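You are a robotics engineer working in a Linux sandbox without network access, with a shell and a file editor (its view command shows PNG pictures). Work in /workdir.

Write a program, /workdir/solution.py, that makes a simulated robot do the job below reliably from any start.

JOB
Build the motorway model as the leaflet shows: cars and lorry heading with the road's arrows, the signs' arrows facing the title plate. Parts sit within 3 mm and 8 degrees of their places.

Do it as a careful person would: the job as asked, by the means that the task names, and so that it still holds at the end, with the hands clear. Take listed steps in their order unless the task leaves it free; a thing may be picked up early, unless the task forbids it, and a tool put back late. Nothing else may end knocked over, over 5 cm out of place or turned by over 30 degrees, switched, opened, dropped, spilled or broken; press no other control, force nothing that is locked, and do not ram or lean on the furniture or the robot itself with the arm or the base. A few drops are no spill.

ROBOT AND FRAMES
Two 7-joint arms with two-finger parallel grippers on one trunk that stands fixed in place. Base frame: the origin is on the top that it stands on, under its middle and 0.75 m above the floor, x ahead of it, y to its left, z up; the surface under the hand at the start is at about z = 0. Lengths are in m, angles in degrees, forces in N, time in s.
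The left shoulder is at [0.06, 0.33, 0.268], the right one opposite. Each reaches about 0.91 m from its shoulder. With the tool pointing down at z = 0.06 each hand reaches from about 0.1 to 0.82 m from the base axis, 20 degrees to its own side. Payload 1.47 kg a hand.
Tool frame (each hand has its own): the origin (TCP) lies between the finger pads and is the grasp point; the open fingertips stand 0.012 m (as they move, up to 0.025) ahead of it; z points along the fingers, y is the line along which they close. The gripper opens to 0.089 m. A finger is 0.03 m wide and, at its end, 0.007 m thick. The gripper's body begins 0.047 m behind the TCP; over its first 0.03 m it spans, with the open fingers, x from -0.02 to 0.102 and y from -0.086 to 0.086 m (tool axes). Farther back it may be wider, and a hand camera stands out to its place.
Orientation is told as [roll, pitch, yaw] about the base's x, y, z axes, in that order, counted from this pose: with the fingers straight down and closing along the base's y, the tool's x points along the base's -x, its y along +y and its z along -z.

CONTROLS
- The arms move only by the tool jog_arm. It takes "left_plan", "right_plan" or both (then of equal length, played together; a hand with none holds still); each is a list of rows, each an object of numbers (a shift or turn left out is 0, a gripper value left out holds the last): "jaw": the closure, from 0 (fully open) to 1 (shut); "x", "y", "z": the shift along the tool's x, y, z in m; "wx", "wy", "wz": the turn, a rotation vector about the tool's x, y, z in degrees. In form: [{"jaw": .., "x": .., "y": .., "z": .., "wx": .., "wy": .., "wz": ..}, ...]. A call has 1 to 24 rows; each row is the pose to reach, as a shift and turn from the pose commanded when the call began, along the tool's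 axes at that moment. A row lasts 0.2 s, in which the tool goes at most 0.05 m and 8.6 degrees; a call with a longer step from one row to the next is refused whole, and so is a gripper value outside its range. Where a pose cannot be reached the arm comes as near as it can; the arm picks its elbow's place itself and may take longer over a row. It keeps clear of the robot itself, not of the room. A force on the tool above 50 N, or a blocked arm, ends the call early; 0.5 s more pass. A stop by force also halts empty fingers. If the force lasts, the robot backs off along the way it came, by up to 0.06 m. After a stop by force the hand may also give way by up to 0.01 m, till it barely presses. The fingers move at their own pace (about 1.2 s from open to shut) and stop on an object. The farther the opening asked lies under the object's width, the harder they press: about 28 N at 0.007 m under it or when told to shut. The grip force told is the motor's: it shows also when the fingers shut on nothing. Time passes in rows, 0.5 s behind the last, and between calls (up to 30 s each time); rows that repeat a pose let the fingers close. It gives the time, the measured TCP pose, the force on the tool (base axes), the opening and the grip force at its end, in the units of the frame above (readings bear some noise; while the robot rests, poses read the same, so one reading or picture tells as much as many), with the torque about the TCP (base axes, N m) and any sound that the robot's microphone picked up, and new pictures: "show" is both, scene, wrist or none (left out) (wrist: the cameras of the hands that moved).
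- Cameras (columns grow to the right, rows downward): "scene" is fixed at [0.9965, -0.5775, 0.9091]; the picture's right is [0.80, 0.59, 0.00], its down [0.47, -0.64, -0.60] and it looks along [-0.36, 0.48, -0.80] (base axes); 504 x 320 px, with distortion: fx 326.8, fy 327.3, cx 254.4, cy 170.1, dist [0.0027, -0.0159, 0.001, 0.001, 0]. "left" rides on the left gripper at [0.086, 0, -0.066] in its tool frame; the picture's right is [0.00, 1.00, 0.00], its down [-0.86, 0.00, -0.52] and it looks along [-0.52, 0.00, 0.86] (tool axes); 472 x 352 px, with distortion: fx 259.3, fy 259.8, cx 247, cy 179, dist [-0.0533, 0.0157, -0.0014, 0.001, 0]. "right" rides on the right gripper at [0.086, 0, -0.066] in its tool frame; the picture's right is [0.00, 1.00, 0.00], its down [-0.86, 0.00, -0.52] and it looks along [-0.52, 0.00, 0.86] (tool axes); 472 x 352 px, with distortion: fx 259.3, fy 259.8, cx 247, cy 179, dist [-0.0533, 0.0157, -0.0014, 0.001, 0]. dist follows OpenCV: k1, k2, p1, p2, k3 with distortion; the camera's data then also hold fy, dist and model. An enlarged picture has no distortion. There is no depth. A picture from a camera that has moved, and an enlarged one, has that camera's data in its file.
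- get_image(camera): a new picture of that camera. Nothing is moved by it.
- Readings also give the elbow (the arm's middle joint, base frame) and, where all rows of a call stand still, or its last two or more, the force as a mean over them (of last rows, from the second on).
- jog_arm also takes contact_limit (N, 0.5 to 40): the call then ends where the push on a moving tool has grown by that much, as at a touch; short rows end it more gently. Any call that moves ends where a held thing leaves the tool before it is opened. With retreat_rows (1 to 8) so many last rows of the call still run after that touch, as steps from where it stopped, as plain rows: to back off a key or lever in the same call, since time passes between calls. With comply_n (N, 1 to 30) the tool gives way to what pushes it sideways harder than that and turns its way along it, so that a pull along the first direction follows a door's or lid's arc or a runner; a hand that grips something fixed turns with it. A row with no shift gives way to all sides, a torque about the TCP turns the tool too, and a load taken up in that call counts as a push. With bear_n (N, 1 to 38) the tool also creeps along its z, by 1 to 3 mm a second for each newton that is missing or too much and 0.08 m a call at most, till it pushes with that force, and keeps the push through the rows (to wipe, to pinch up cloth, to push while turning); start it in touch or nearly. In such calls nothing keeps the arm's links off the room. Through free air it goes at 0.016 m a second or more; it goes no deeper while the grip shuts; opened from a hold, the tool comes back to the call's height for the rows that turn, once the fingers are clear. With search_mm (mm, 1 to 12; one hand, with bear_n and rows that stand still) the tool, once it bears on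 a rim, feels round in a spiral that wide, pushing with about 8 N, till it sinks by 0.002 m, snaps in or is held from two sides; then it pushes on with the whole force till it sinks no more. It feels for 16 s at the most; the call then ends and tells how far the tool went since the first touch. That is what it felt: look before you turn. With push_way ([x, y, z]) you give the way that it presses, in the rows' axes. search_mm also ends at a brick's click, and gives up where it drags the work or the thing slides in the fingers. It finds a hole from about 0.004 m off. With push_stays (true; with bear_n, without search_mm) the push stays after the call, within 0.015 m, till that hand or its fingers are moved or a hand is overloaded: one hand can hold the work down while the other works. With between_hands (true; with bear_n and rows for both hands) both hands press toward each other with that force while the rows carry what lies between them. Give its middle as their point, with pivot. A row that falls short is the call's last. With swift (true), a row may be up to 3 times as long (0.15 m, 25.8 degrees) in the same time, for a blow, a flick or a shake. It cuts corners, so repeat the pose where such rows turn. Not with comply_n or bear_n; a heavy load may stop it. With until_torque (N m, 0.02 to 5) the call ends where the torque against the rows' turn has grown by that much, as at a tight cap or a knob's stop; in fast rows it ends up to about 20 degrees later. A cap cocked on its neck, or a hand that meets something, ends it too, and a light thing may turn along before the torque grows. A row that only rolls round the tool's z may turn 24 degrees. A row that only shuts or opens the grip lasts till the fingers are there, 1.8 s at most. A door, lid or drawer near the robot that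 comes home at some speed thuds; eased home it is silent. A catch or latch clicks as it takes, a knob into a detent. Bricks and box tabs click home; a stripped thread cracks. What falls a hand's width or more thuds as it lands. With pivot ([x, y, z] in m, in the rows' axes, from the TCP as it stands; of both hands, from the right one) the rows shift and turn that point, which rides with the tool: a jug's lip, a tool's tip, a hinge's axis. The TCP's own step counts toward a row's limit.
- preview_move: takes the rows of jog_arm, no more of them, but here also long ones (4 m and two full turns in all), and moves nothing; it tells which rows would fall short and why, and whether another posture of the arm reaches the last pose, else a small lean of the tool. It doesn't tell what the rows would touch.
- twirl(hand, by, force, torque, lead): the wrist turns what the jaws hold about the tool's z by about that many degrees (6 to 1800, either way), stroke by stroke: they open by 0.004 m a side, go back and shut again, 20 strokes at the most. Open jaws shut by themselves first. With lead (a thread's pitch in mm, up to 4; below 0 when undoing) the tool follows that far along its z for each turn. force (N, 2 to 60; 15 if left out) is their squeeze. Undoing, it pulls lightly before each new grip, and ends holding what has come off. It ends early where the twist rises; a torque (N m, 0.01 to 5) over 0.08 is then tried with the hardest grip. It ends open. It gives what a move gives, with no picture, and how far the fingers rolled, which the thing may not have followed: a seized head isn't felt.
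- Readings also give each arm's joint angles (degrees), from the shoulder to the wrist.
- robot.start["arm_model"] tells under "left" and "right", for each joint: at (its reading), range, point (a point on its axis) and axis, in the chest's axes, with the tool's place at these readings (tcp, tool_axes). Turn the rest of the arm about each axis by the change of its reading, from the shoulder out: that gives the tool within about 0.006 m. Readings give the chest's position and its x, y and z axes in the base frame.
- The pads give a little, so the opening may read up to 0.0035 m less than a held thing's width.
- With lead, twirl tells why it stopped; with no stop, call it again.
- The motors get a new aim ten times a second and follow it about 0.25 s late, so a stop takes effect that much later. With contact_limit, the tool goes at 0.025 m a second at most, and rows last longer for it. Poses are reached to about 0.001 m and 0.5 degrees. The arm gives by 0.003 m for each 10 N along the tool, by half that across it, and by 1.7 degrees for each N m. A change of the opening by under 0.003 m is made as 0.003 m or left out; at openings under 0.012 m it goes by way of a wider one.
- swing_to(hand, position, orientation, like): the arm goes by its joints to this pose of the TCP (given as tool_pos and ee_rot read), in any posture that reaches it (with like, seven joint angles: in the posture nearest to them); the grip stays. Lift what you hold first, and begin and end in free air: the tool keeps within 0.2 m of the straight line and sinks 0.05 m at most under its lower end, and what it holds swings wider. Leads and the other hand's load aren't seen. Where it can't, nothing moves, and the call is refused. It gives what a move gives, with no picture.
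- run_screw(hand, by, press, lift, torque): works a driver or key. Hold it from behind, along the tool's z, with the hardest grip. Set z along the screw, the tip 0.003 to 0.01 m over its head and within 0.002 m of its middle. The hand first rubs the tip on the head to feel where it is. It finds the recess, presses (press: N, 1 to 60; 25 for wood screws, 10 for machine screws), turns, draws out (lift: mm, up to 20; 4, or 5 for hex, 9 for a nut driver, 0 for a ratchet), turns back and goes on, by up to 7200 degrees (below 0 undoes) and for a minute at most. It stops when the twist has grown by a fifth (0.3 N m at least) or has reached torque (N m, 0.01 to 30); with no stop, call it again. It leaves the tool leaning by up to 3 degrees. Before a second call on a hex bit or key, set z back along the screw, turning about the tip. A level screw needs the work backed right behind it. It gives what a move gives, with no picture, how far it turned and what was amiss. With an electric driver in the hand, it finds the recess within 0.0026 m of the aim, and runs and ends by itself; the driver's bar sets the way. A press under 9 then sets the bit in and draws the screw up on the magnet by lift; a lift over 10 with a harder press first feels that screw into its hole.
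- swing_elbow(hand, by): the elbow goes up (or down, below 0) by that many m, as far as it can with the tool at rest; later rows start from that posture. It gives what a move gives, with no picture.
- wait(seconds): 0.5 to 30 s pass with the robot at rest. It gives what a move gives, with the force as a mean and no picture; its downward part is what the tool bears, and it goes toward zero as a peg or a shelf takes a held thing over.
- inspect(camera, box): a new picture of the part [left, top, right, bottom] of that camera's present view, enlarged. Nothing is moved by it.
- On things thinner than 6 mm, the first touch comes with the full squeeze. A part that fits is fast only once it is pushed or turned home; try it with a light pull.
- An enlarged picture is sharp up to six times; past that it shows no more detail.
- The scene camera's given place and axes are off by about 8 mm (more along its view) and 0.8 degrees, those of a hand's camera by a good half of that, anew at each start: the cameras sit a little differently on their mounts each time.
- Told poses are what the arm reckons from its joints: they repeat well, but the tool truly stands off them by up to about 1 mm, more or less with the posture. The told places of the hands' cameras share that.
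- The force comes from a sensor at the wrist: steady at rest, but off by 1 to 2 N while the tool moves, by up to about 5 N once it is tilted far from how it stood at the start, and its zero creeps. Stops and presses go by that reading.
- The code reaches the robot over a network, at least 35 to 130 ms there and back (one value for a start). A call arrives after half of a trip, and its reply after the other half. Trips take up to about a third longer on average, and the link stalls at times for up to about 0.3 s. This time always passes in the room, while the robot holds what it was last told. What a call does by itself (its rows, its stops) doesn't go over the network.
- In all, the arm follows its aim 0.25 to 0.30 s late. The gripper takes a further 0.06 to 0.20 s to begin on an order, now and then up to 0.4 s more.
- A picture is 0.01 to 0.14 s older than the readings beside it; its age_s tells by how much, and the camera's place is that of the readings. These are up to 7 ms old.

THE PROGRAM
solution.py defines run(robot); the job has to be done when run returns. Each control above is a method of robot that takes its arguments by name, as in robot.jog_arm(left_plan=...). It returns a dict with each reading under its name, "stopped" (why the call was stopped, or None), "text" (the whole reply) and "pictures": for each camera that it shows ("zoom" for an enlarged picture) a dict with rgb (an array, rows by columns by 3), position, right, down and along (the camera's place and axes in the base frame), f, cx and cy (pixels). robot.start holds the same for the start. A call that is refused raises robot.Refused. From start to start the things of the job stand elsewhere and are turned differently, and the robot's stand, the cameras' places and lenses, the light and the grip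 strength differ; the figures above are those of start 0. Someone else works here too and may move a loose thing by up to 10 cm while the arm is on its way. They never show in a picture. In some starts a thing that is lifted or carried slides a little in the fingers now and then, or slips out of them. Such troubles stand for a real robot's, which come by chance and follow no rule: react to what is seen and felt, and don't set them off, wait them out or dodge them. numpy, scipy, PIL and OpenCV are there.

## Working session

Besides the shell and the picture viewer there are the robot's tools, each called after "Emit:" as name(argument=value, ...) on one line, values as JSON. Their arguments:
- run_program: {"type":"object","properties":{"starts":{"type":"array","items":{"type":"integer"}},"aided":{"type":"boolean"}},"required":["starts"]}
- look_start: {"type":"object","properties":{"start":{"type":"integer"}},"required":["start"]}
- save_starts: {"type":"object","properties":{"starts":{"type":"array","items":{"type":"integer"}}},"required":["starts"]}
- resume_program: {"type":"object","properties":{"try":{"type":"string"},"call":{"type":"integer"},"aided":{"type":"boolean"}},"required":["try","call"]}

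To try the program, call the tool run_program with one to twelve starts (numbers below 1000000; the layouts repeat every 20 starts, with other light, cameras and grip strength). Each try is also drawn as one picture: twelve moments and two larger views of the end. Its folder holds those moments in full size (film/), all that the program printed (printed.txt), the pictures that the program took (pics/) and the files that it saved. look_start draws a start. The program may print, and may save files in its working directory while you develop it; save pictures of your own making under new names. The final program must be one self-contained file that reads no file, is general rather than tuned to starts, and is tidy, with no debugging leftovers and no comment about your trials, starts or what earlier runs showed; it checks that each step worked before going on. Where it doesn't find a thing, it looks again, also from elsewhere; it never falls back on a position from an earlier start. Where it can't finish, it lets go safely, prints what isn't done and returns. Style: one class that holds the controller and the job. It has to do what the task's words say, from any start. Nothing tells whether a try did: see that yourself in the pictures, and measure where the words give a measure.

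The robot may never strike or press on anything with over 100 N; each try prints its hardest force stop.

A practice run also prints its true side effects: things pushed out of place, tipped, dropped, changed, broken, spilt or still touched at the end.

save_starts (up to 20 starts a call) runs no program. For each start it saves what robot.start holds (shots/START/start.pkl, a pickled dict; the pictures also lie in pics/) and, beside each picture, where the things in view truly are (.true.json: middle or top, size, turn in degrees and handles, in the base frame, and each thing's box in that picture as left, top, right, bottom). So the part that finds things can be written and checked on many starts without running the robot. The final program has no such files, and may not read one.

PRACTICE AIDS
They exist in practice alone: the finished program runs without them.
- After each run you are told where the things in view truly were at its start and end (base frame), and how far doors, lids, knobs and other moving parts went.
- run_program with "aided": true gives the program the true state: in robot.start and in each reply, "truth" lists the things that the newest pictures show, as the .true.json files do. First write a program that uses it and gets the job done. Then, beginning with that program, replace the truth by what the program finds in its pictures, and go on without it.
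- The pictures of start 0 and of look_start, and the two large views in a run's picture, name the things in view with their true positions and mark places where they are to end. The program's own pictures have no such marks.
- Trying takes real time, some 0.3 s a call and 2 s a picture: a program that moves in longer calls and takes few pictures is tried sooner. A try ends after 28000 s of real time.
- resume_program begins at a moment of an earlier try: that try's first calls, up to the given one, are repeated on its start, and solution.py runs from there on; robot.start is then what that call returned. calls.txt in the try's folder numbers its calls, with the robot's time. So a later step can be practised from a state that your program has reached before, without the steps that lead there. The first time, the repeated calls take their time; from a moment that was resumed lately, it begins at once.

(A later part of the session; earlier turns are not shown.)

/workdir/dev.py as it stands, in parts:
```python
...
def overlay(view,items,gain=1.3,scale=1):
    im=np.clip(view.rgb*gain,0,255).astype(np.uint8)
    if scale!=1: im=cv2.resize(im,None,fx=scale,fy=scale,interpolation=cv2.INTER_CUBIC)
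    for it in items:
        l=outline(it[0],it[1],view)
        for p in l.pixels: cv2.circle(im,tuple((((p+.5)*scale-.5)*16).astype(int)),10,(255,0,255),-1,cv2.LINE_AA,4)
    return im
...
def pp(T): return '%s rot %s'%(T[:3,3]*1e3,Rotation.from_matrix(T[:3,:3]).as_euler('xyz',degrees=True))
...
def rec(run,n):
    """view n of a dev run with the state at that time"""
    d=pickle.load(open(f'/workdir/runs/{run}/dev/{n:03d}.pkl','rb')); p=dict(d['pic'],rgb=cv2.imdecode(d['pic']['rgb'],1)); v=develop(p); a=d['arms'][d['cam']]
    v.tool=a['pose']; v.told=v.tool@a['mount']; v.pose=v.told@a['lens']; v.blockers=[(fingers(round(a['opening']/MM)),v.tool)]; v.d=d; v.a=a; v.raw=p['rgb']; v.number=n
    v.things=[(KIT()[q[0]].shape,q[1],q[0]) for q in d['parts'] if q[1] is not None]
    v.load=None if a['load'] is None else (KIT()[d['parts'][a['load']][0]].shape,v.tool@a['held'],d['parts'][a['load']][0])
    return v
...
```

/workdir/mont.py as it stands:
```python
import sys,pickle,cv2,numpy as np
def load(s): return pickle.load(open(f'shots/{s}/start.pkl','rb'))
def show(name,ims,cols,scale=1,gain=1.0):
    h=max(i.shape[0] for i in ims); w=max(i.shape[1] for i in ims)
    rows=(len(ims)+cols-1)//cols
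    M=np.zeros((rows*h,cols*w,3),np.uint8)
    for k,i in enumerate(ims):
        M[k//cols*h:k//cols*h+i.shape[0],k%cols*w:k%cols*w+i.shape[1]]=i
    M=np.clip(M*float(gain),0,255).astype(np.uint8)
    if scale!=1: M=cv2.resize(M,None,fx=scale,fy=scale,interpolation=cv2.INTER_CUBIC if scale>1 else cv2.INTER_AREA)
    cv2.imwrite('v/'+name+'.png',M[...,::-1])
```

View /workdir/v/a.png

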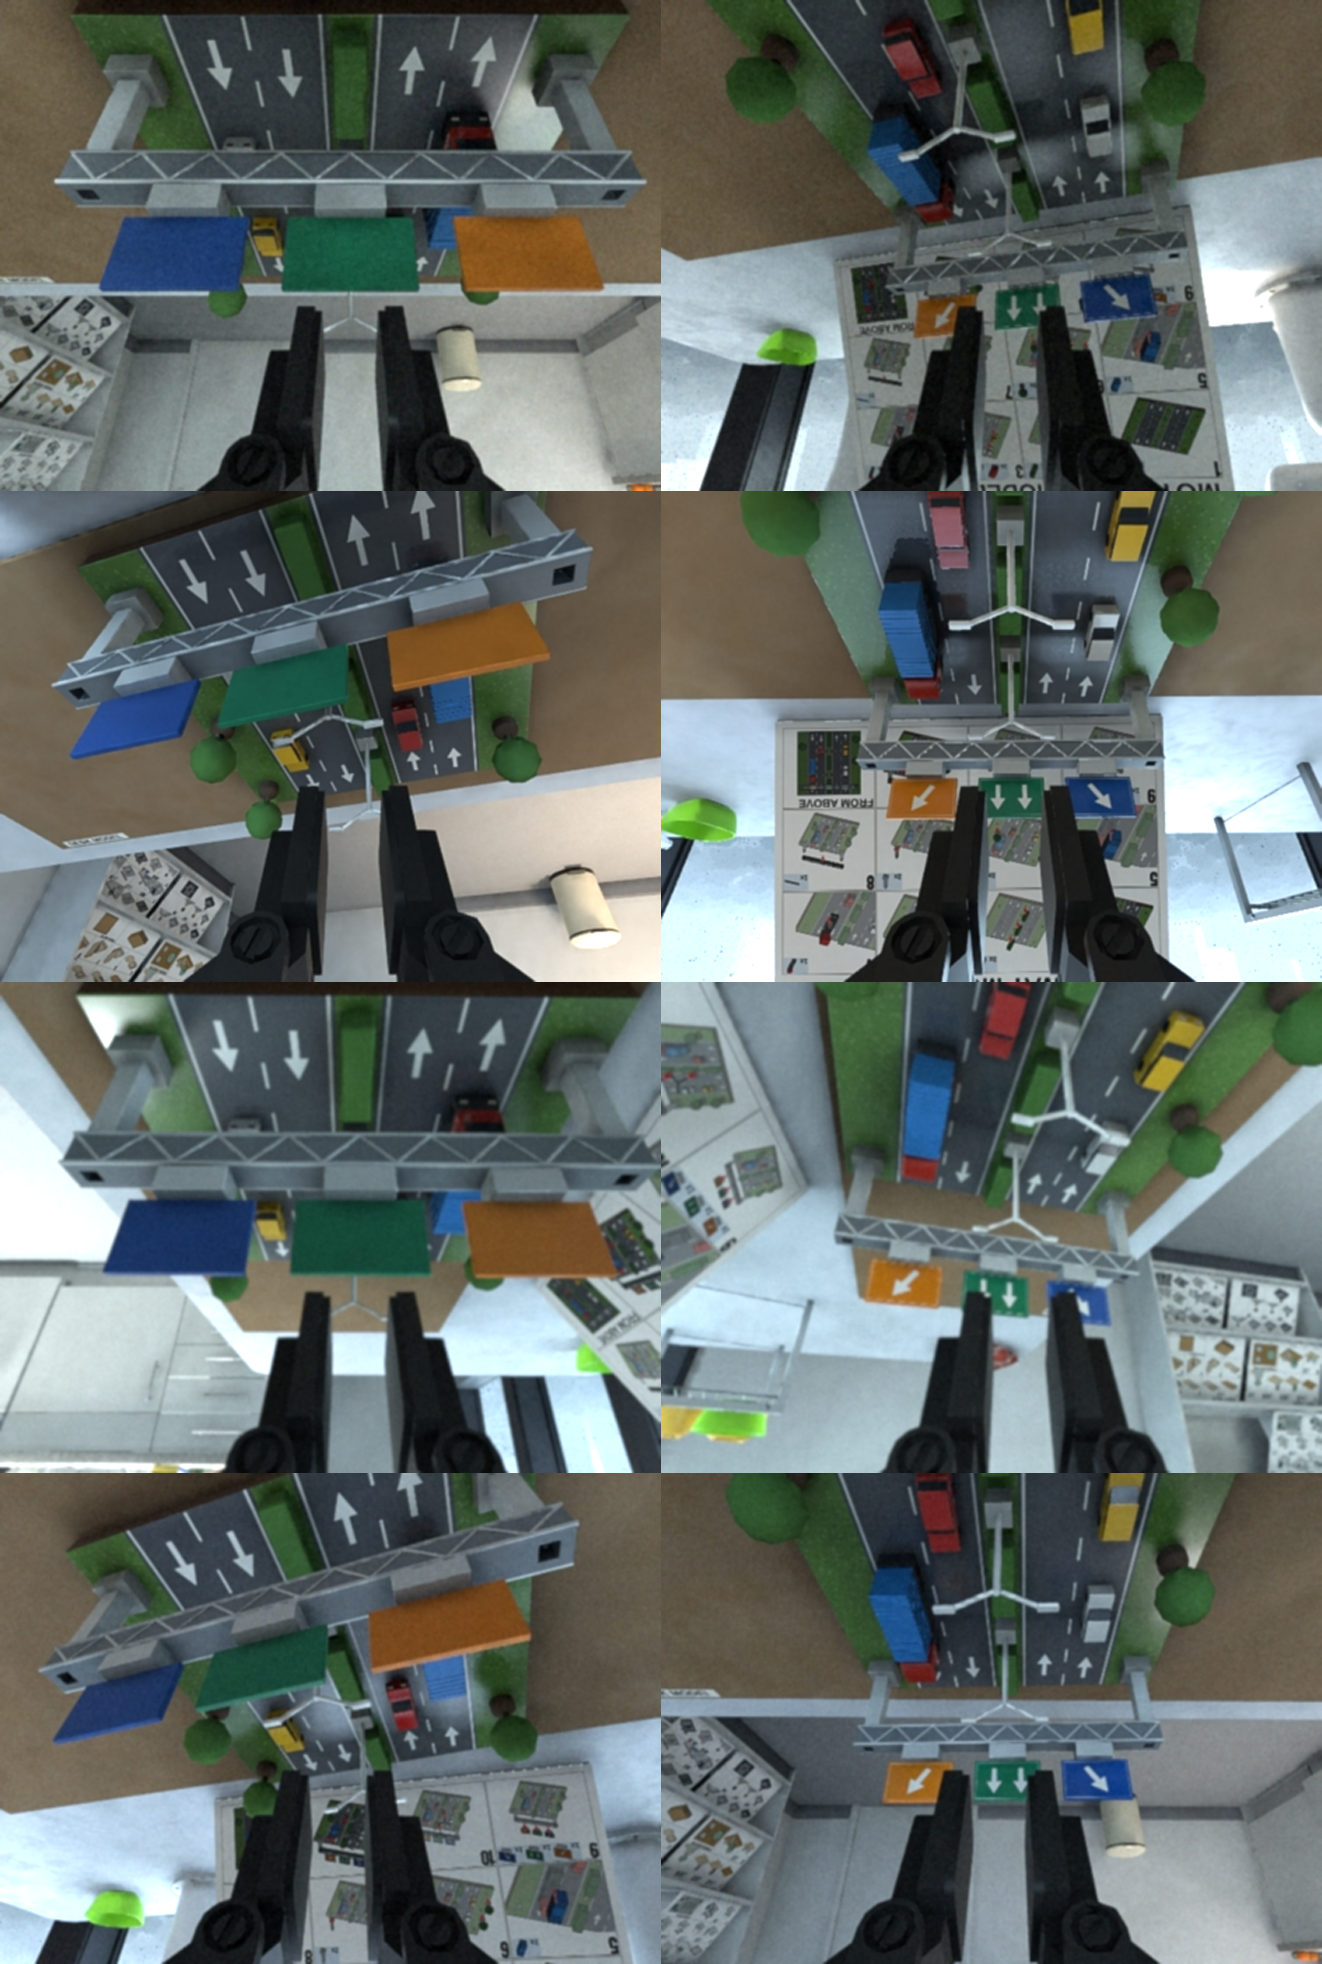

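```bash
cd /workdir; awk '/plan green sign/{f=1} f' runs/014_start41/printed.txt | grep -v "^--" | cut -c1-130 | head -110; echo; awk '/plan green sign/{f=1} f' runs/014_start68/printed.txt | cut -c1-130 | head -34
```

```text
t665 p78 plan green sign right cost 0.7 w3 tilt 0>0  0.9s
 recheck p78 0.73 (0.0 -0.2 -0.6 | 0.1 0.0 0.9)
 load w2.6 firm 0.54 slid 0.71 (-4.2 -0.2 1.6 | 0.1 10.6 -0.1)
 base sup 0.92 (-0.1 -0.9 0.2 | -0.0 -0.0 -0.1)
 load w2.6 firm 0.71 slid 0.71 (0.0 -0.1 -0.0 | -0.1 0.1 -0.0)
 base sup 0.91 (-0.0 0.2 0.1 | -0.0 -0.0 -0.0)
  #394 jog_arm {'contact_limit': 5} z 153.8 F [0.1, -0.2, 0.7] stop: stopped in row 10 (right hand): the force on the tool changed
 lowered 10.6 [0.6 0.2]
 load w2.6 firm 0.64 slid 0.63 (0.4 -0.1 -0.2 | -0.0 0.3 -0.0)
 base sup 0.91 (-0.1 0.2 0.2 | -0.0 -0.1 -0.0)
  #399 jog_arm {'contact_limit': 5} z 154.2 F [0.2, 0.5, 0.9] stop: stopped in row 12 (right hand): the force on the tool changed 
 lowered 8.1 [-0.1  0.4]
  #400 jog_arm {'bear_n': 9.0} z 153.6 F [-0.1, -0.6, 8.0] stop: None
 load w2.6 firm 0.65 slid 0.67 (0.1 -0.0 -0.1 | -0.0 -0.1 0.0)
 base sup 0.92 (0.3 -0.2 -0.0 | -0.0 -0.0 0.1)
 load w2.6 firm 0.62 slid 0.62 (-0.0 -0.0 -0.0 | -0.0 -0.0 0.0)
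 base sup 0.90 (-0.5 0.3 0.1 | -0.0 -0.0 -0.1)
  #408 jog_arm {'contact_limit': 5} z 154.0 F [0.8, 0.5, 0.6] stop: stopped in row 13 (right hand): the force on the tool changed 
 lowered 7.9 [ 0.1 -0.1]
  #409 jog_arm {'bear_n': 9.0} z 153.4 F [-0.5, -0.6, 9.6] stop: None
Setback: the green sign does not go onto its peg
t712 p84 plan green sign right cost 4.5 w3 tilt -1>10 STAGE (402.1 -180.0 6.0 | 0.0 0.0 150.0) 0.0s
 load w2.6 firm 0.68 slid 0.70 (-0.1 0.0 -0.1 | -0.1 -0.1 0.0)
  #417 jog_arm {'contact_limit': 5} z 48.2 F [0.3, 0.1, 0.8] stop: stopped in row 10 (right hand): the force on the tool changed b
 lowered 0.2 [ 0.5 -0.2]
 let go [ 0.5 -0.2  0.2]
 recheck p85 0.59 (5.2 0.1 -0.2 | -0.2 -0.1 0.0)
  ways 0.70/up1/m0.00 0.69/up1/m0.00 [85]
 recheck p86 0.53 (3.1 1.3 0.0 | 0.2 0.0 0.3)
  ways 0.58/up1/m0.75 0.57/up1/m0.00 [85, 86]
 ident green sign 1 looks (395.5 -176.3 5.9 | -0.0 -0.1 150.4)
t731 p87 plan green sign right cost 0.5 w3 tilt 0>0  0.1s
 recheck p87 0.65 (0.3 0.1 0.1 | 0.1 0.1 -0.0)
 load w2.6 firm 0.52 slid 0.71 (7.6 0.3 -2.7 | -0.0 -12.9 -0.1)
 base sup 0.92 (0.0 -0.0 0.1 | -0.0 0.1 0.1)
 load w2.6 firm 0.66 slid 0.66 (-0.1 0.1 0.0 | 0.1 -0.0 -0.0)
 base sup 0.91 (0.2 -0.1 -0.2 | -0.0 0.0 -0.0)
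  #441 jog_arm {'contact_limit': 5} z 155.3 F [0.1, 0.2, 1.1] stop: stopped in row 12 (right hand): the force on the tool changed 
 lowered 7.4 [0.1 0.6]
  #442 jog_arm {'bear_n': 9.0} z 155.1 F [-1.8, -0.5, 9.3] stop: None
 load w2.6 firm 0.66 slid 0.66 (-0.0 0.0 0.1 | 0.0 0.0 0.0)
 base sup 0.92 (-0.3 0.2 -0.2 | -0.0 0.0 -0.0)
 load w2.6 firm 0.61 slid 0.62 (-0.0 0.0 0.1 | 0.1 -0.1 -0.0)
 base sup 0.92 (0.1 -0.1 -0.1 | -0.0 0.0 -0.0)
  #450 jog_arm {'contact_limit': 5} z 155.1 F [0.4, 0.4, 1.1] stop: stopped in row 13 (right hand): the force on the tool changed 
 lowered 7.2 [0.2 0.5]
  #451 jog_arm {'bear_n': 9.0, 'search_mm': 3} z 155.2 F [-1.5, 0.9, 7.8] stop: None
 load w2.6 firm 0.63 slid 0.63 (-0.0 0.0 0.1 | 0.0 0.0 0.0)
 base sup 0.92 (-0.3 0.1 -0.3 | -0.0 0.0 0.0)
 load w2.6 firm 0.68 slid 0.71 (-0.0 0.0 0.0 | 0.0 -0.1 0.0)
 base sup 0.92 (-0.2 0.1 -0.2 | -0.0 0.0 -0.0)
  #459 jog_arm {'contact_limit': 5} z 155.2 F [0.4, 0.5, 1.0] stop: stopped in row 12 (right hand): the force on the tool changed 
 lowered 7.5 [-0.1  0.1]
  #460 jog_arm {'bear_n': 9.0, 'search_mm': 5} z 155.9 F [2.3, -0.6, 9.0] stop: None
Setback: the green sign does not go onto its peg
t809 p94 plan green sign right cost 14.6 w3 tilt -1>13 STAGE (402.1 -180.0 6.0 | 0.0 0.0 60.0) 0.0s
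 load w2.6 firm 0.62 slid 0.64 (0.1 0.0 0.0 | -0.1 0.0 -0.0)
  #468 jog_arm {'contact_limit': 5} z 49.3 F [0.5, 0.5, 0.4] stop: stopped in row 10 (right hand): the force on the tool changed b
 lowered -0.8 [0.  0.3]
 let go [ 0.   0.3 -0.8]
 recheck p95 0.47 (-4.2 0.1 0.8 | 0.1 0.1 0.2)
  ways 0.60/up1/m0.00 0.61/up1/m0.00 [95]
 find 1 views 1s: green sign 397,-190,60/0
 recheck p96 0.28 (-7.6 -1.4 0.0 | -0.1 -0.1 0.2)
  ways 0.59/up1/m0.00 0.59/up1/m-1.00 [96]
 recheck p97 0.53 (-0.7 1.4 -0.0 | -0.1 0.0 -0.6)
  ways 0.52/up1/m0.66 0.51/up1/m-1.00 [97, 96]
 ident green sign 2 looks (397.2 -190.6 6.1 | 0.1 0.1 60.6)
t836 p98 plan green sign right cost 0.6 w3 tilt 0>0  0.1s
 recheck p98 0.71 (0.1 0.6 -0.1 | -0.1 -0.1 -0.4)
 load w2.6 firm 0.67 slid 0.69 (0.2 -0.3 0.1 | 0.1 -0.5 0.1)
 base sup 0.92 (0.1 -0.6 0.2 | -0.0 -0.0 -0.0)
 lowered -0.4 [ 0.2 -0. ]
 let go [ 0.2 -0.  -0.4]
 base sup 0.90 (-0.1 0.0 0.2 | -0.0 -0.0 -0.0)
 sits green sign True home 0.61 (-0.0 -0.2 -0.0 | -0.5 -0.1 0.4) other 0.64 (0.0 -0.7 -0.5 | -1.3 -0.5 0.2)
  ways 0.47/up1/m0.00 0.48/up1/m0.00 [97, 85, 96, 84]
 recheck p101 0.63 (0.0 0.4 -0.1 | 0.0 -0.0 -0.8)
  ways 0.51/up1/m0.00 0.52/up1/m0.48 [101, 97, 85, 96]
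 ident orange sign 1 looks (342.7 -309.8 0.0 | 0.2 -0.0 91.2)
t867 p102 plan orange sign right cost 0.7 w3 tilt 0>0  0.3s
 recheck p102 0.66 (-0.1 -0.3 -0.0 | -0.3 0.0 -0.2)
 load w2.6 firm 0.59 slid 0.76 (-3.6 -0.2 1.4 | 0.0 9.1 -0.1)
 base sup 0.78 (0.0 0.3 -0.1 | 0.0 0.0 0.0)
 load w2.6 firm 0.70 slid 0.75 (0.2 -0.0 -0.0 | -0.0 -0.0 0.0)
 base sup 0.89 (0.1 0.1 -0.3 | -0.0 0.1 0.1)
  #514 jog_arm {'contact_limit': 5} z 153.7 F [0.5, 0.0, 1.0] stop: stopped in row 10 (right hand): the force on the tool changed 
 lowered 10.9 [0.3 0.2]
 load w2.6 firm 0.71 slid 0.72 (0.3 -0.1 -0.1 | -0.0 0.2 -0.1)
 base sup 0.88 (0.2 -0.2 -0.4 | -0.0 0.1 -0.0)
  #519 jog_arm {'contact_limit': 5} z 154.3 F [0.2, -0.1, 1.0] stop: stopped in row 10 (right hand): the force on the tool changed
 lowered 8.5 [ 0.4 -0. ]
  #520 jog_arm {'bear_n': 9.0} z 153.7 F [0.0, -0.2, 8.6] stop: None
 load w2.6 firm 0.70 slid 0.74 (0.2 0.0 -0.0 | 0.0 0.4 0.0)
 base sup 0.84 (-0.2 -0.3 0.2 | -0.0 0.0 -0.0)
 load w2.6 firm 0.74 slid 0.74 (0.0 0.0 0.1 | -0.0 0.1 0.0)
 base sup 0.88 (-0.0 -0.0 -0.1 | -0.0 0.1 0.0)
  #528 jog_arm {'contact_limit': 5} z 154.4 F [0.2, 0.1, 1.2] stop: stopped in row 12 (right hand): the force on the tool changed 
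 lowered 8.4 [0.5 0.1]
  #529 jog_arm {'bear_n': 9.0} z 153.8 F [-0.7, -0.2, 8.5] stop: None
Setback: the orange sign does not go onto its peg
t909 p108 plan orange sign right cost 4.4 w3 tilt -1>9 STAGE (402.1 -160.0 6.0 | 0.0 0.0 150.0) 0.0s
 load w2.6 firm 0.73 slid 0.73 (0.0 0.0 0.0 | -0.0 0.0 0.0)
  #537 jog_arm {'contact_limit': 5} z 49.0 F [0.2, 0.1, 0.8] stop: stopped in row 10 (right hand): the force on the tool changed b
 lowered 0.8 [ 0.3 -0. ]
 let go [ 0.3 -0.   0.8]
 recheck p109 0.61 (4.5 0.1 -0.6 | -0.3 0.0 -0.6)
  ways 0.69/up1/m0.00 0.67/up1/m0.00 [109]
 recheck p110 0.61 (2.4 -0.4 1.0 | -1.7 0.2 0.0)
  ways 0.61/up1/m0.47 0.61/up1/m0.00 [110, 109]

t605 p74 plan green sign right cost 2.1 w3 tilt 2>0  0.5s
 recheck p74 0.74 (-0.2 -0.7 -0.7 | -2.3 -0.6 0.5)
 load w2.8 firm 0.57 slid 0.71 (-4.4 -0.2 0.0 | -0.1 9.0 -0.1)
 base sup 0.93 (-0.1 0.3 0.4 | 0.0 -0.1 -0.1)
 load w2.8 firm 0.70 slid 0.71 (-0.0 -0.1 -0.0 | -0.1 -0.0 -0.0)
 base sup 0.93 (-0.3 0.1 0.4 | -0.0 -0.0 0.1)
  #380 jog_arm {'contact_limit': 5} z 153.7 F [-0.5, -0.5, 0.7] stop: stopped in row 11 (right hand): the force on the tool change
 lowered 8.6 [ 0.6 -0.4]
  #381 jog_arm {'bear_n': 9.0} z 153.3 F [-0.9, -0.9, 9.3] stop: None
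 load w2.8 firm 0.71 slid 0.71 (0.0 -0.0 0.1 | -0.0 0.1 -0.0)
 base sup 0.94 (-0.2 0.3 0.3 | 0.0 -0.0 -0.0)
 load w2.8 firm 0.69 slid 0.70 (0.0 -0.0 0.0 | -0.0 0.0 -0.0)
 base sup 0.94 (0.3 -0.3 0.3 | 0.0 -0.0 0.1)
  #389 jog_arm {'contact_limit': 5} z 153.6 F [-0.2, -0.7, 0.7] stop: stopped in row 11 (right hand): the force on the tool change
 lowered 8.4 [1.2 0.1]
  #390 jog_arm {'bear_n': 9.0} z 153.3 F [-0.8, -1.0, 7.7] stop: None
 load w2.8 firm 0.70 slid 0.70 (0.0 -0.0 0.1 | -0.0 0.0 -0.0)
 base sup 0.93 (-0.1 -0.2 0.4 | 0.0 -0.0 -0.1)
 load w2.8 firm 0.69 slid 0.70 (0.0 -0.0 0.0 | -0.0 0.0 -0.0)
 base sup 0.94 (-0.1 0.3 0.3 | 0.0 -0.0 -0.0)
  #398 jog_arm {'contact_limit': 5} z 153.7 F [-0.4, -0.6, 0.6] stop: stopped in row 12 (right hand): the force on the tool change
 lowered 8.5 [0.6 0. ]
  #399 jog_arm {'bear_n': 9.0} z 153.3 F [-1.0, -1.3, 9.1] stop: None
Setback: the green sign does not go onto its peg
-- call 400 real 1572
t662 p81 plan green sign right cost 4.2 w3 tilt -1>9 STAGE (442.2 -40.3 6.0 | 0.0 0.0 150.0) 0.1s
 load w2.8 firm 0.73 slid 0.75 (0.1 0.0 0.1 | 0.1 0.0 0.0)
  #407 jog_arm {'contact_limit': 5} z 47.9 F [-0.8, -0.9, 1.1] stop: stopped in row 10 (right hand): the force on the tool changed
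 lowered 1.0 [0.3 0.2]
 let go [0.3 0.2 1. ]
 recheck p82 0.73 (6.4 0.1 -1.0 | 0.0 -0.2 -0.3)
-- call 411 real 1601
  ways 0.73/up1/m0.00 0.71/up1/m0.00 [82]
 recheck p83 0.76 (0.4 0.8 0.6 | 3.6 0.5 -0.4)
```

```bash
cd /workdir; cat > t2.py <<'EOF'
from dev import *
ims=[]
for R,n in (('014_start41',79),('014_start41',88),('014_start41',99),('014_start68',75)):
    v=rec(R,n); w=rec(R,n+1); S,P,_=v.load; print(R,n,pp(v.a['held']),'->',pp(w.a['held']))
    for Q in (None,P,v.tool@w.a['held']):
        im=overlay(v,[] if Q is None else [(S,Q)],1.5,4); ims.append(im[20*4:260*4,192*4:302*4])
show('a',ims,6)
EOF
python3 t2.py
```

```text
014_start41 79 [-6.    -0.    39.536] rot [180.   0.   0.] -> [-10.189   0.176  37.894] rot [-179.947  -10.598    0.061]
014_start41 88 [-6.    -0.    39.536] rot [180.   0. 180.] -> [-13.648   0.289  42.2  ] rot [ 179.994   12.923 -179.882]
014_start41 99 [ 6.    -0.    39.536] rot [180.   0.   0.] -> [ 6.165  0.314 39.436] rot [-179.872    0.454   -0.146]
014_start68 75 [-6.    -0.    39.536] rot [180.   0.   0.] -> [-10.416   0.223  39.511] rot [179.9    -9.031   0.098]
```

View /workdir/v/a.png

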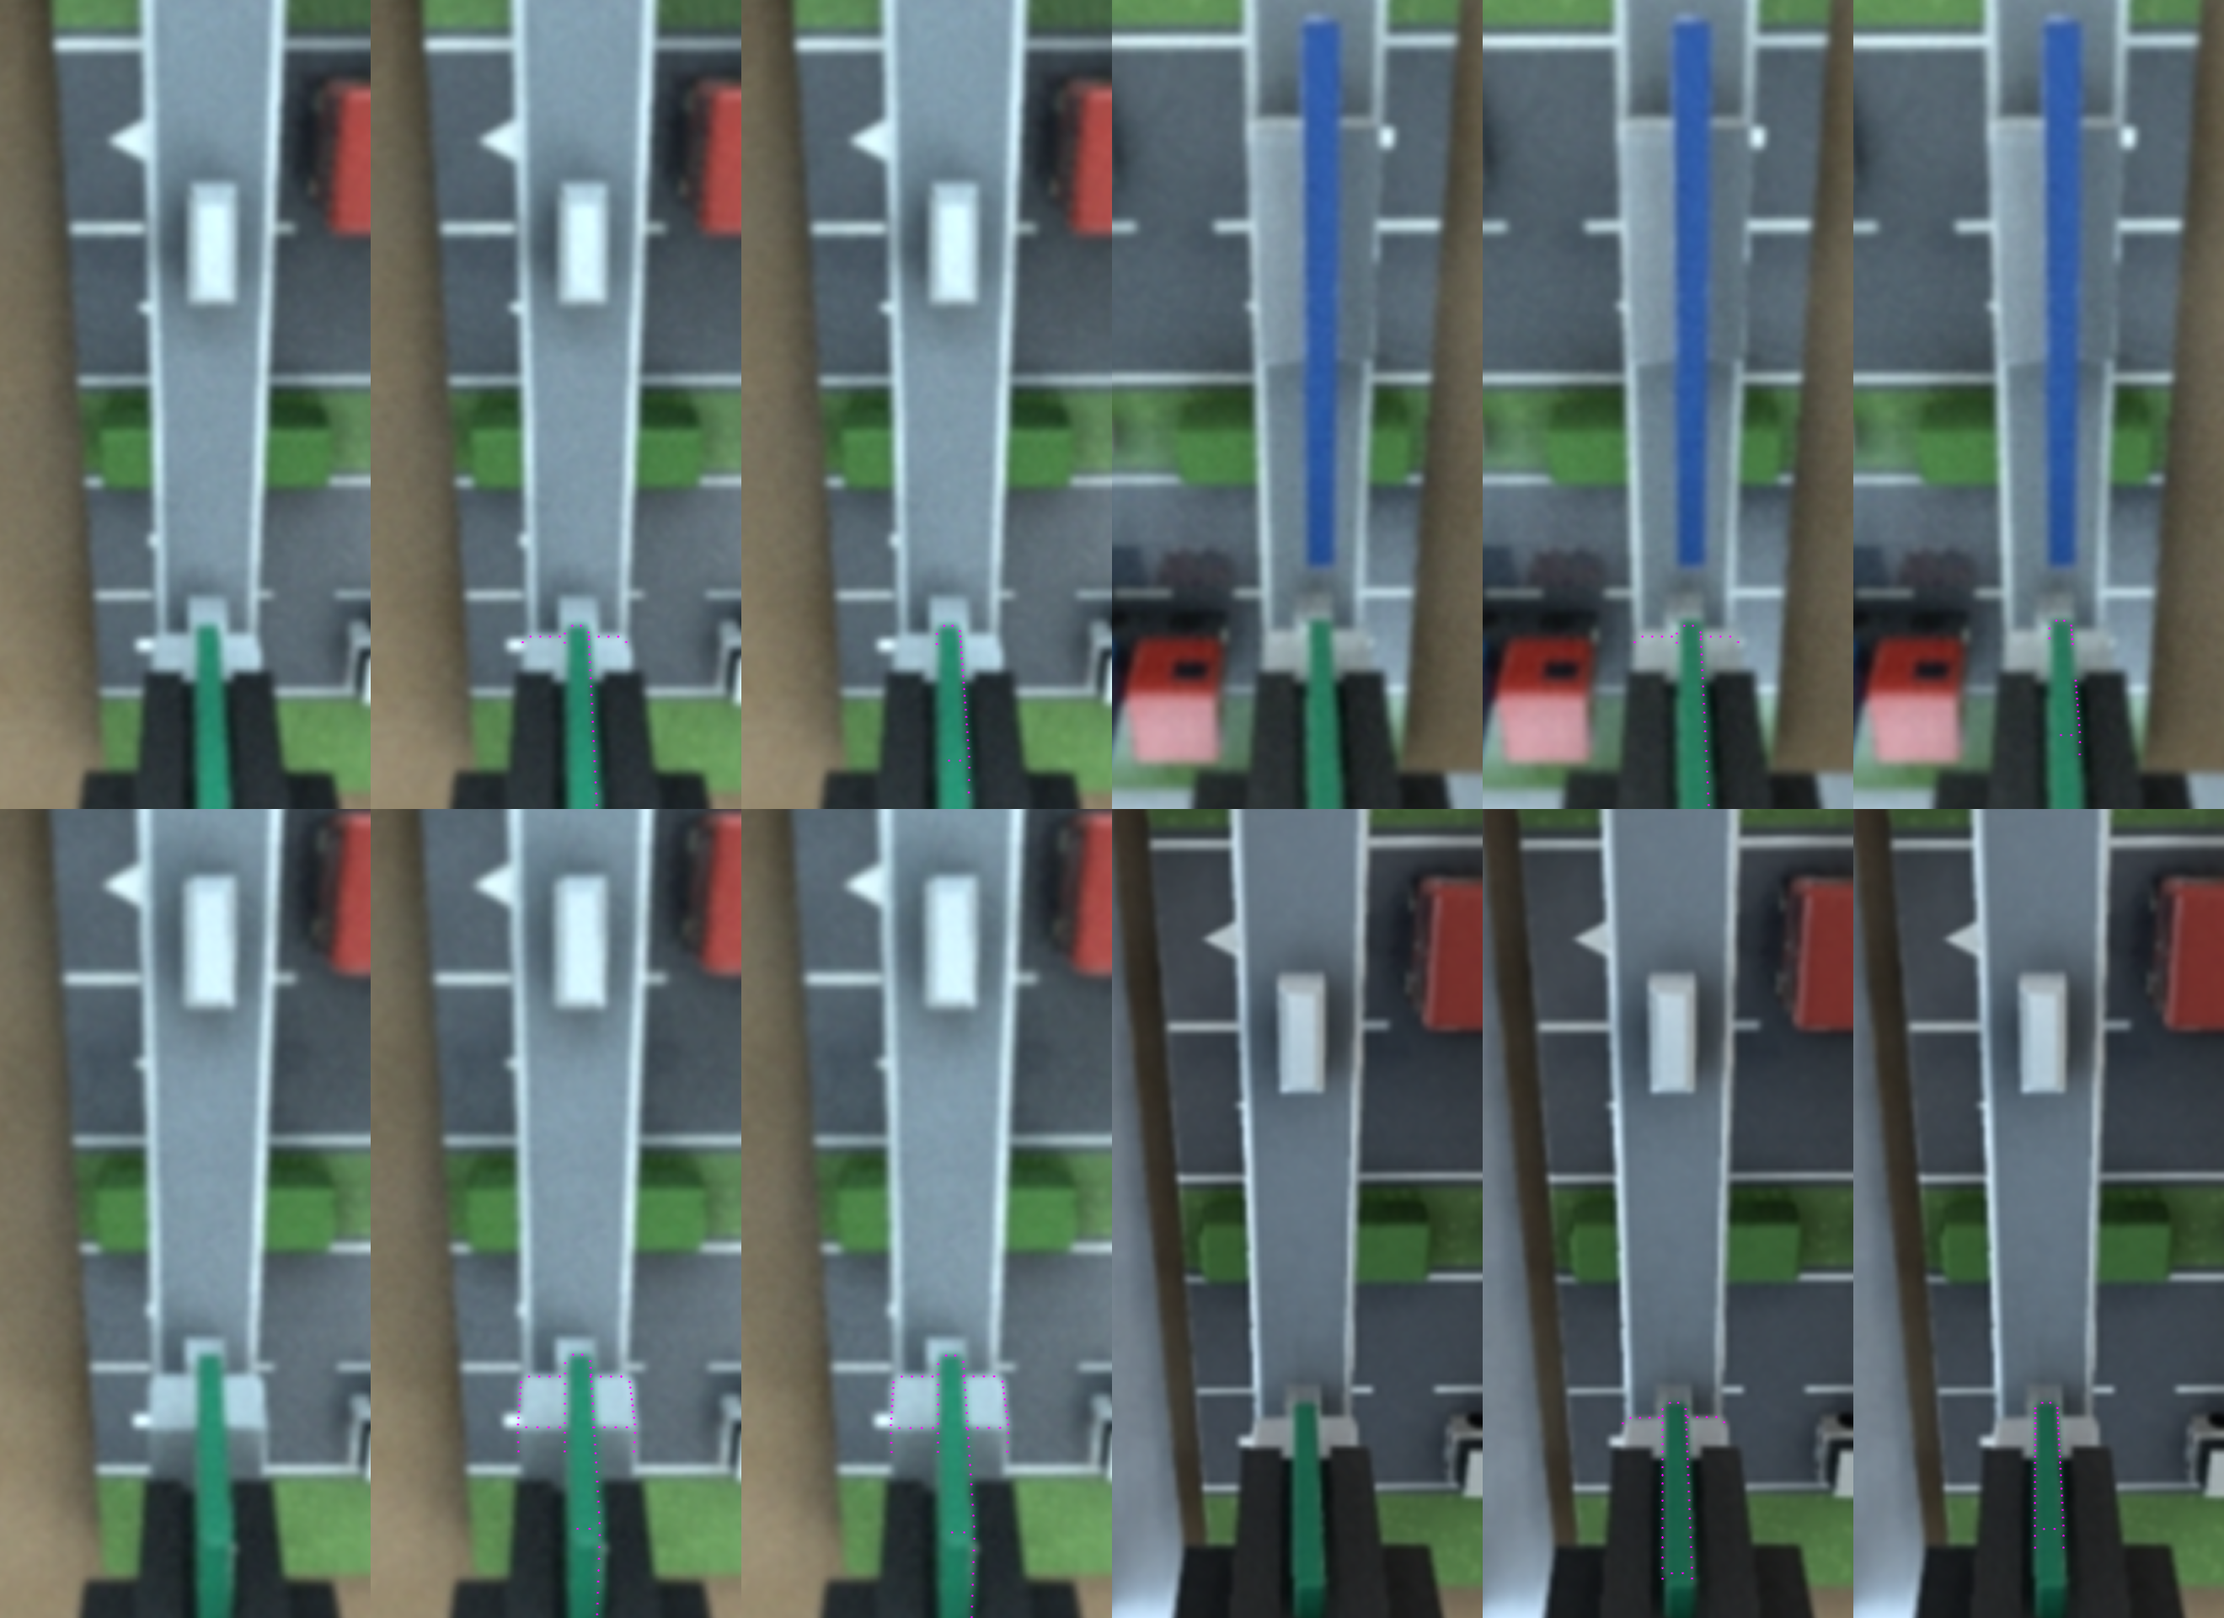

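```bash
cd /workdir; for r in runs/01[0-4]*; do awk -v R=${r:5} '/ plan /{p=$4" "$5; split($2,a,"p"); n=a[2]} /recheck p/{split($2,a,"p"); n=a[2]} /load w/{ if ($6-$4>0.085 || $4<0.42) {print R,p,"p" n,$0; f=1} } /lowered/{if(f)print "      ",$0; f=0} /Setback/{if(f)print "      ",$0; f=0}' $r/printed.txt; done | cut -c1-150
```

```text
010_start28 hedge right p66  load w56.0 firm 0.35 slid 0.45 (-0.2 -0.0 -0.5 | -0.1 -0.1 -0.0)
        lowered 1.2 [0.3 0.1]
010_start29 green sign p76  load w2.8 firm 0.56 slid 0.68 (0.0 -0.1 0.0 | 0.1 -0.1 -0.1)
        lowered -0.2 [0.3 0.3]
011_start40 tree left p61  load w32.3 firm 0.48 slid 0.57 (0.2 0.0 -0.0 | -0.2 0.2 0.0)
        lowered 0.6 [ 0.7 -0.3]
011_start40 post right p73  load w12.0 firm 0.39 slid 0.39 (0.8 -0.1 0.0 | 0.1 -0.7 -0.0)
        lowered 0.2 [ 0.3 -0.1]
011_start44 white car p37  load w18.1 firm 0.29 slid 0.72 (-0.0 1.0 -2.8 | 1.6 0.0 0.2)
        lowered 1.7 [ 0.6 -0.1]
011_start44 yellow car p40  load w18.1 firm 0.46 slid 0.59 (0.1 0.3 -1.0 | 3.4 0.0 0.1)
        lowered 1.8 [ 1.1 -0.4]
011_start44 post right p69  load w12.0 firm 0.27 slid 0.72 (3.4 -0.1 1.3 | 0.0 4.4 -0.0)
        lowered -1.5 [0.8 0.6]
011_start44 blue sign p79  load w2.8 firm 0.56 slid 0.67 (0.2 -0.0 -0.1 | 0.0 -0.1 0.0)
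        lowered -0.1 [0.5 0.1]
012_start22 hedge left p35  load w16.1 firm 0.40 slid 0.43 (0.2 -0.2 0.2 | 0.1 0.1 0.0)
        lowered -0.5 [0.3 0. ]
012_start22 hedge left p38  load w16.1 firm 0.29 slid 0.44 (0.5 3.1 4.2 | 10.5 0.1 -0.1)
       Setback: the hedge does not sit in the fingers as it should
012_start22 hedge left p40  load w16.1 firm 0.20 slid 0.66 (-0.6 -1.7 -4.0 | -10.1 -0.1 0.0)
        lowered -0.5 [0.3 0.1]
012_start22 yellow car p51  load w18.0 firm 0.38 slid 0.37 (0.2 -0.1 0.4 | -0.8 0.0 0.0)
        lowered 6.3 [0.4 0. ]
012_start22 lorry left p57  load w24.0 firm 0.30 slid 0.28 (0.2 -0.2 0.4 | 0.0 0.2 -0.4)
        lowered 0.1 [-0.3 -0.8]
012_start22 blue sign p86  load w2.9 firm 0.61 slid 0.70 (-0.4 0.1 -0.1 | -0.0 -0.0 -0.0)
        lowered 0.3 [ 0.4 -0.1]
012_start25 beam right p67  load w14.8 firm 0.53 slid 0.66 (0.2 0.2 0.1 | -0.0 -0.1 0.4)
        lowered -1.2 [-0.3  0.3]
012_start25 beam right p73  load w14.8 firm 0.54 slid 0.67 (5.8 -8.4 -0.1 | 0.0 -0.3 6.6)
        lowered -1.0 [-0.   0.6]
012_start25 beam right p80  load w14.8 firm 0.54 slid 0.66 (0.3 0.0 0.1 | 0.0 -0.1 -0.0)
        lowered -0.3 [0.1 0.3]
012_start25 beam right p86  load w14.8 firm 0.55 slid 0.67 (0.4 0.1 0.1 | 0.0 -0.1 0.1)
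        lowered -1.1 [-0.5  0.4]
012_start25 beam right p92  load w14.8 firm 0.53 slid 0.66 (5.6 -8.6 -0.0 | 0.0 -0.3 6.6)
        lowered -1.8 [0.3 0.1]
012_start25 beam right p99  load w14.8 firm 0.47 slid 0.63 (6.2 -8.5 -0.1 | 0.0 -0.3 7.0)
        lowered -1.5 [0.7 0. ]
012_start25 beam right p106  load w14.8 firm 0.37 slid 0.56 (5.1 -7.6 -0.0 | 0.0 -0.2 6.6)
        lowered -0.7 [0.2 0.3]
012_start25 beam right p110  load w15.2 firm 0.44 slid 0.53 (-0.0 0.3 0.1 | -0.0 -0.1 0.1)
        lowered -0.1 [0.4 1. ]
012_start35 tree right p74  load w32.8 firm 0.35 slid 0.36 (-0.1 0.1 -0.3 | -0.9 1.7 0.0)
        lowered 0.6 [ 0.9 -0.2]
012_start35 tree right p80  load w32.8 firm 0.37 slid 0.38 (-0.2 0.0 -0.1 | -0.7 1.0 0.0)
        lowered 0.2 [0.9 0.2]
012_start35 tree right p155  load w32.3 firm 0.20 slid 0.21 (-0.2 0.4 0.0 | -0.0 -0.0 0.0)
       Setback: the right arm did not get there: it fell short
012_start35 tree right p157  load w0.0 firm 0.01 slid 0.01 (0.0 0.0 0.0 | 0.0 0.0 0.0)
       Setback: the tree has slipped out of the fingers
013_start45 container left p66  load w23.2 firm 0.55 slid 0.66 (0.4 -0.1 0.6 | 0.7 -0.0 -0.2)
        lowered 0.6 [-0.1 -0.7]
013_start48 hedge right p33  load w0.0 firm 0.02 slid 0.03 (0.0 0.0 0.0 | 0.0 0.0 0.0)
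       Setback: the hedge has slipped out of the fingers
013_start55 green sign p109  load w2.7 firm 0.45 slid 0.58 (4.3 0.0 1.8 | -0.2 -10.8 -0.0)
       Setback: the green sign does not sit in the fingers as it should
013_start55 green sign p115  load w2.7 firm 0.47 slid 0.65 (-4.6 -0.1 2.0 | -0.1 11.2 -0.0)
       Setback: the green sign does not sit in the fingers as it should
013_start55 green sign p121  load w2.7 firm 0.50 slid 0.65 (-3.9 -0.1 1.8 | -0.1 10.1 -0.0)
       Setback: the green sign does not sit in the fingers as it should
013_start56 container left p54  load w0.0 firm 0.06 slid 0.05 (0.0 0.0 0.0 | 0.0 0.0 0.0)
       Setback: the container has slipped out of the fingers
013_start56 tree left p63  load w32.4 firm 0.36 slid 0.43 (-0.5 -0.8 0.3 | 0.2 -0.6 0.0)
        lowered 12.7 [ 0.5 -0.6]
013_start56 tree left p66  load w32.4 firm 0.38 slid 0.44 (-0.1 -0.2 0.1 | -0.2 0.2 0.0)
        lowered 6.5 [ 0.5 -0.4]
013_start56 blue sign p86  load w2.7 firm 0.54 slid 0.63 (0.3 0.1 -0.1 | 0.1 -0.2 0.1)
        lowered 3.1 [0.4 0.1]
013_start56 blue sign p93  load w2.7 firm 0.55 slid 0.67 (0.0 0.2 0.1 | -0.2 0.4 -0.1)
        lowered 10.6 [-0. -0.]
013_start56 blue sign p93  load w2.7 firm 0.55 slid 0.66 (-0.0 0.0 -0.0 | -0.0 0.1 0.0)
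013_start56 blue sign p93  load w2.7 firm 0.54 slid 0.67 (2.3 -0.2 0.4 | 0.0 -9.3 0.1)
       Setback: the blue sign does not sit in the fingers as it should
013_start56 blue sign p97  load w2.7 firm 0.59 slid 0.72 (-6.3 0.1 2.2 | 0.1 11.8 0.1)
        lowered 4.4 [0.4 0.3]
013_start56 orange sign p110  load w2.7 firm 0.55 slid 0.64 (-0.3 0.1 -0.1 | 0.2 -0.0 -0.0)
        lowered 0.3 [0.5 0.1]
014_start41 blue sign p74  load w2.6 firm 0.64 slid 0.73 (-0.1 0.1 -0.0 | -0.2 0.1 -0.1)
        lowered -0.0 [0.6 0.1]
014_start41 green sign p78  load w2.6 firm 0.54 slid 0.71 (-4.2 -0.2 1.6 | 0.1 10.6 -0.1)
        lowered 10.6 [0.6 0.2]
014_start41 green sign p87  load w2.6 firm 0.52 slid 0.71 (7.6 0.3 -2.7 | -0.0 -12.9 -0.1)
        lowered 7.4 [0.1 0.6]
014_start41 orange sign p102  load w2.6 firm 0.59 slid 0.76 (-3.6 -0.2 1.4 | 0.0 9.1 -0.1)
        lowered 10.9 [0.3 0.2]
014_start41 orange sign p111  load w2.6 firm 0.55 slid 0.67 (-0.5 0.1 -0.2 | -0.2 0.0 -0.1)
        lowered 0.6 [0.4 0.3]
014_start65 blue sign p71  load w2.8 firm 0.52 slid 0.65 (-0.2 -0.1 0.2 | -0.1 -0.5 -0.1)
        lowered 5.9 [0.6 0. ]
014_start65 blue sign p71  load w2.8 firm 0.53 slid 0.68 (3.7 0.1 -2.0 | 0.1 -3.7 -0.1)
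        lowered 10.9 [0.6 0.1]
014_start65 orange sign p92  load w2.8 firm 0.57 slid 0.68 (0.2 -0.1 0.0 | 0.0 -0.0 -0.0)
        lowered -0.6 [ 0.1 -0.1]
014_start68 beam right p66  load w14.8 firm 0.59 slid 0.68 (-0.4 0.4 0.1 | -0.3 0.3 -0.3)
        lowered -0.5 [0.9 0. ]
014_start68 green sign p74  load w2.8 firm 0.57 slid 0.71 (-4.4 -0.2 0.0 | -0.1 9.0 -0.1)
        lowered 8.6 [ 0.6 -0.4]
```

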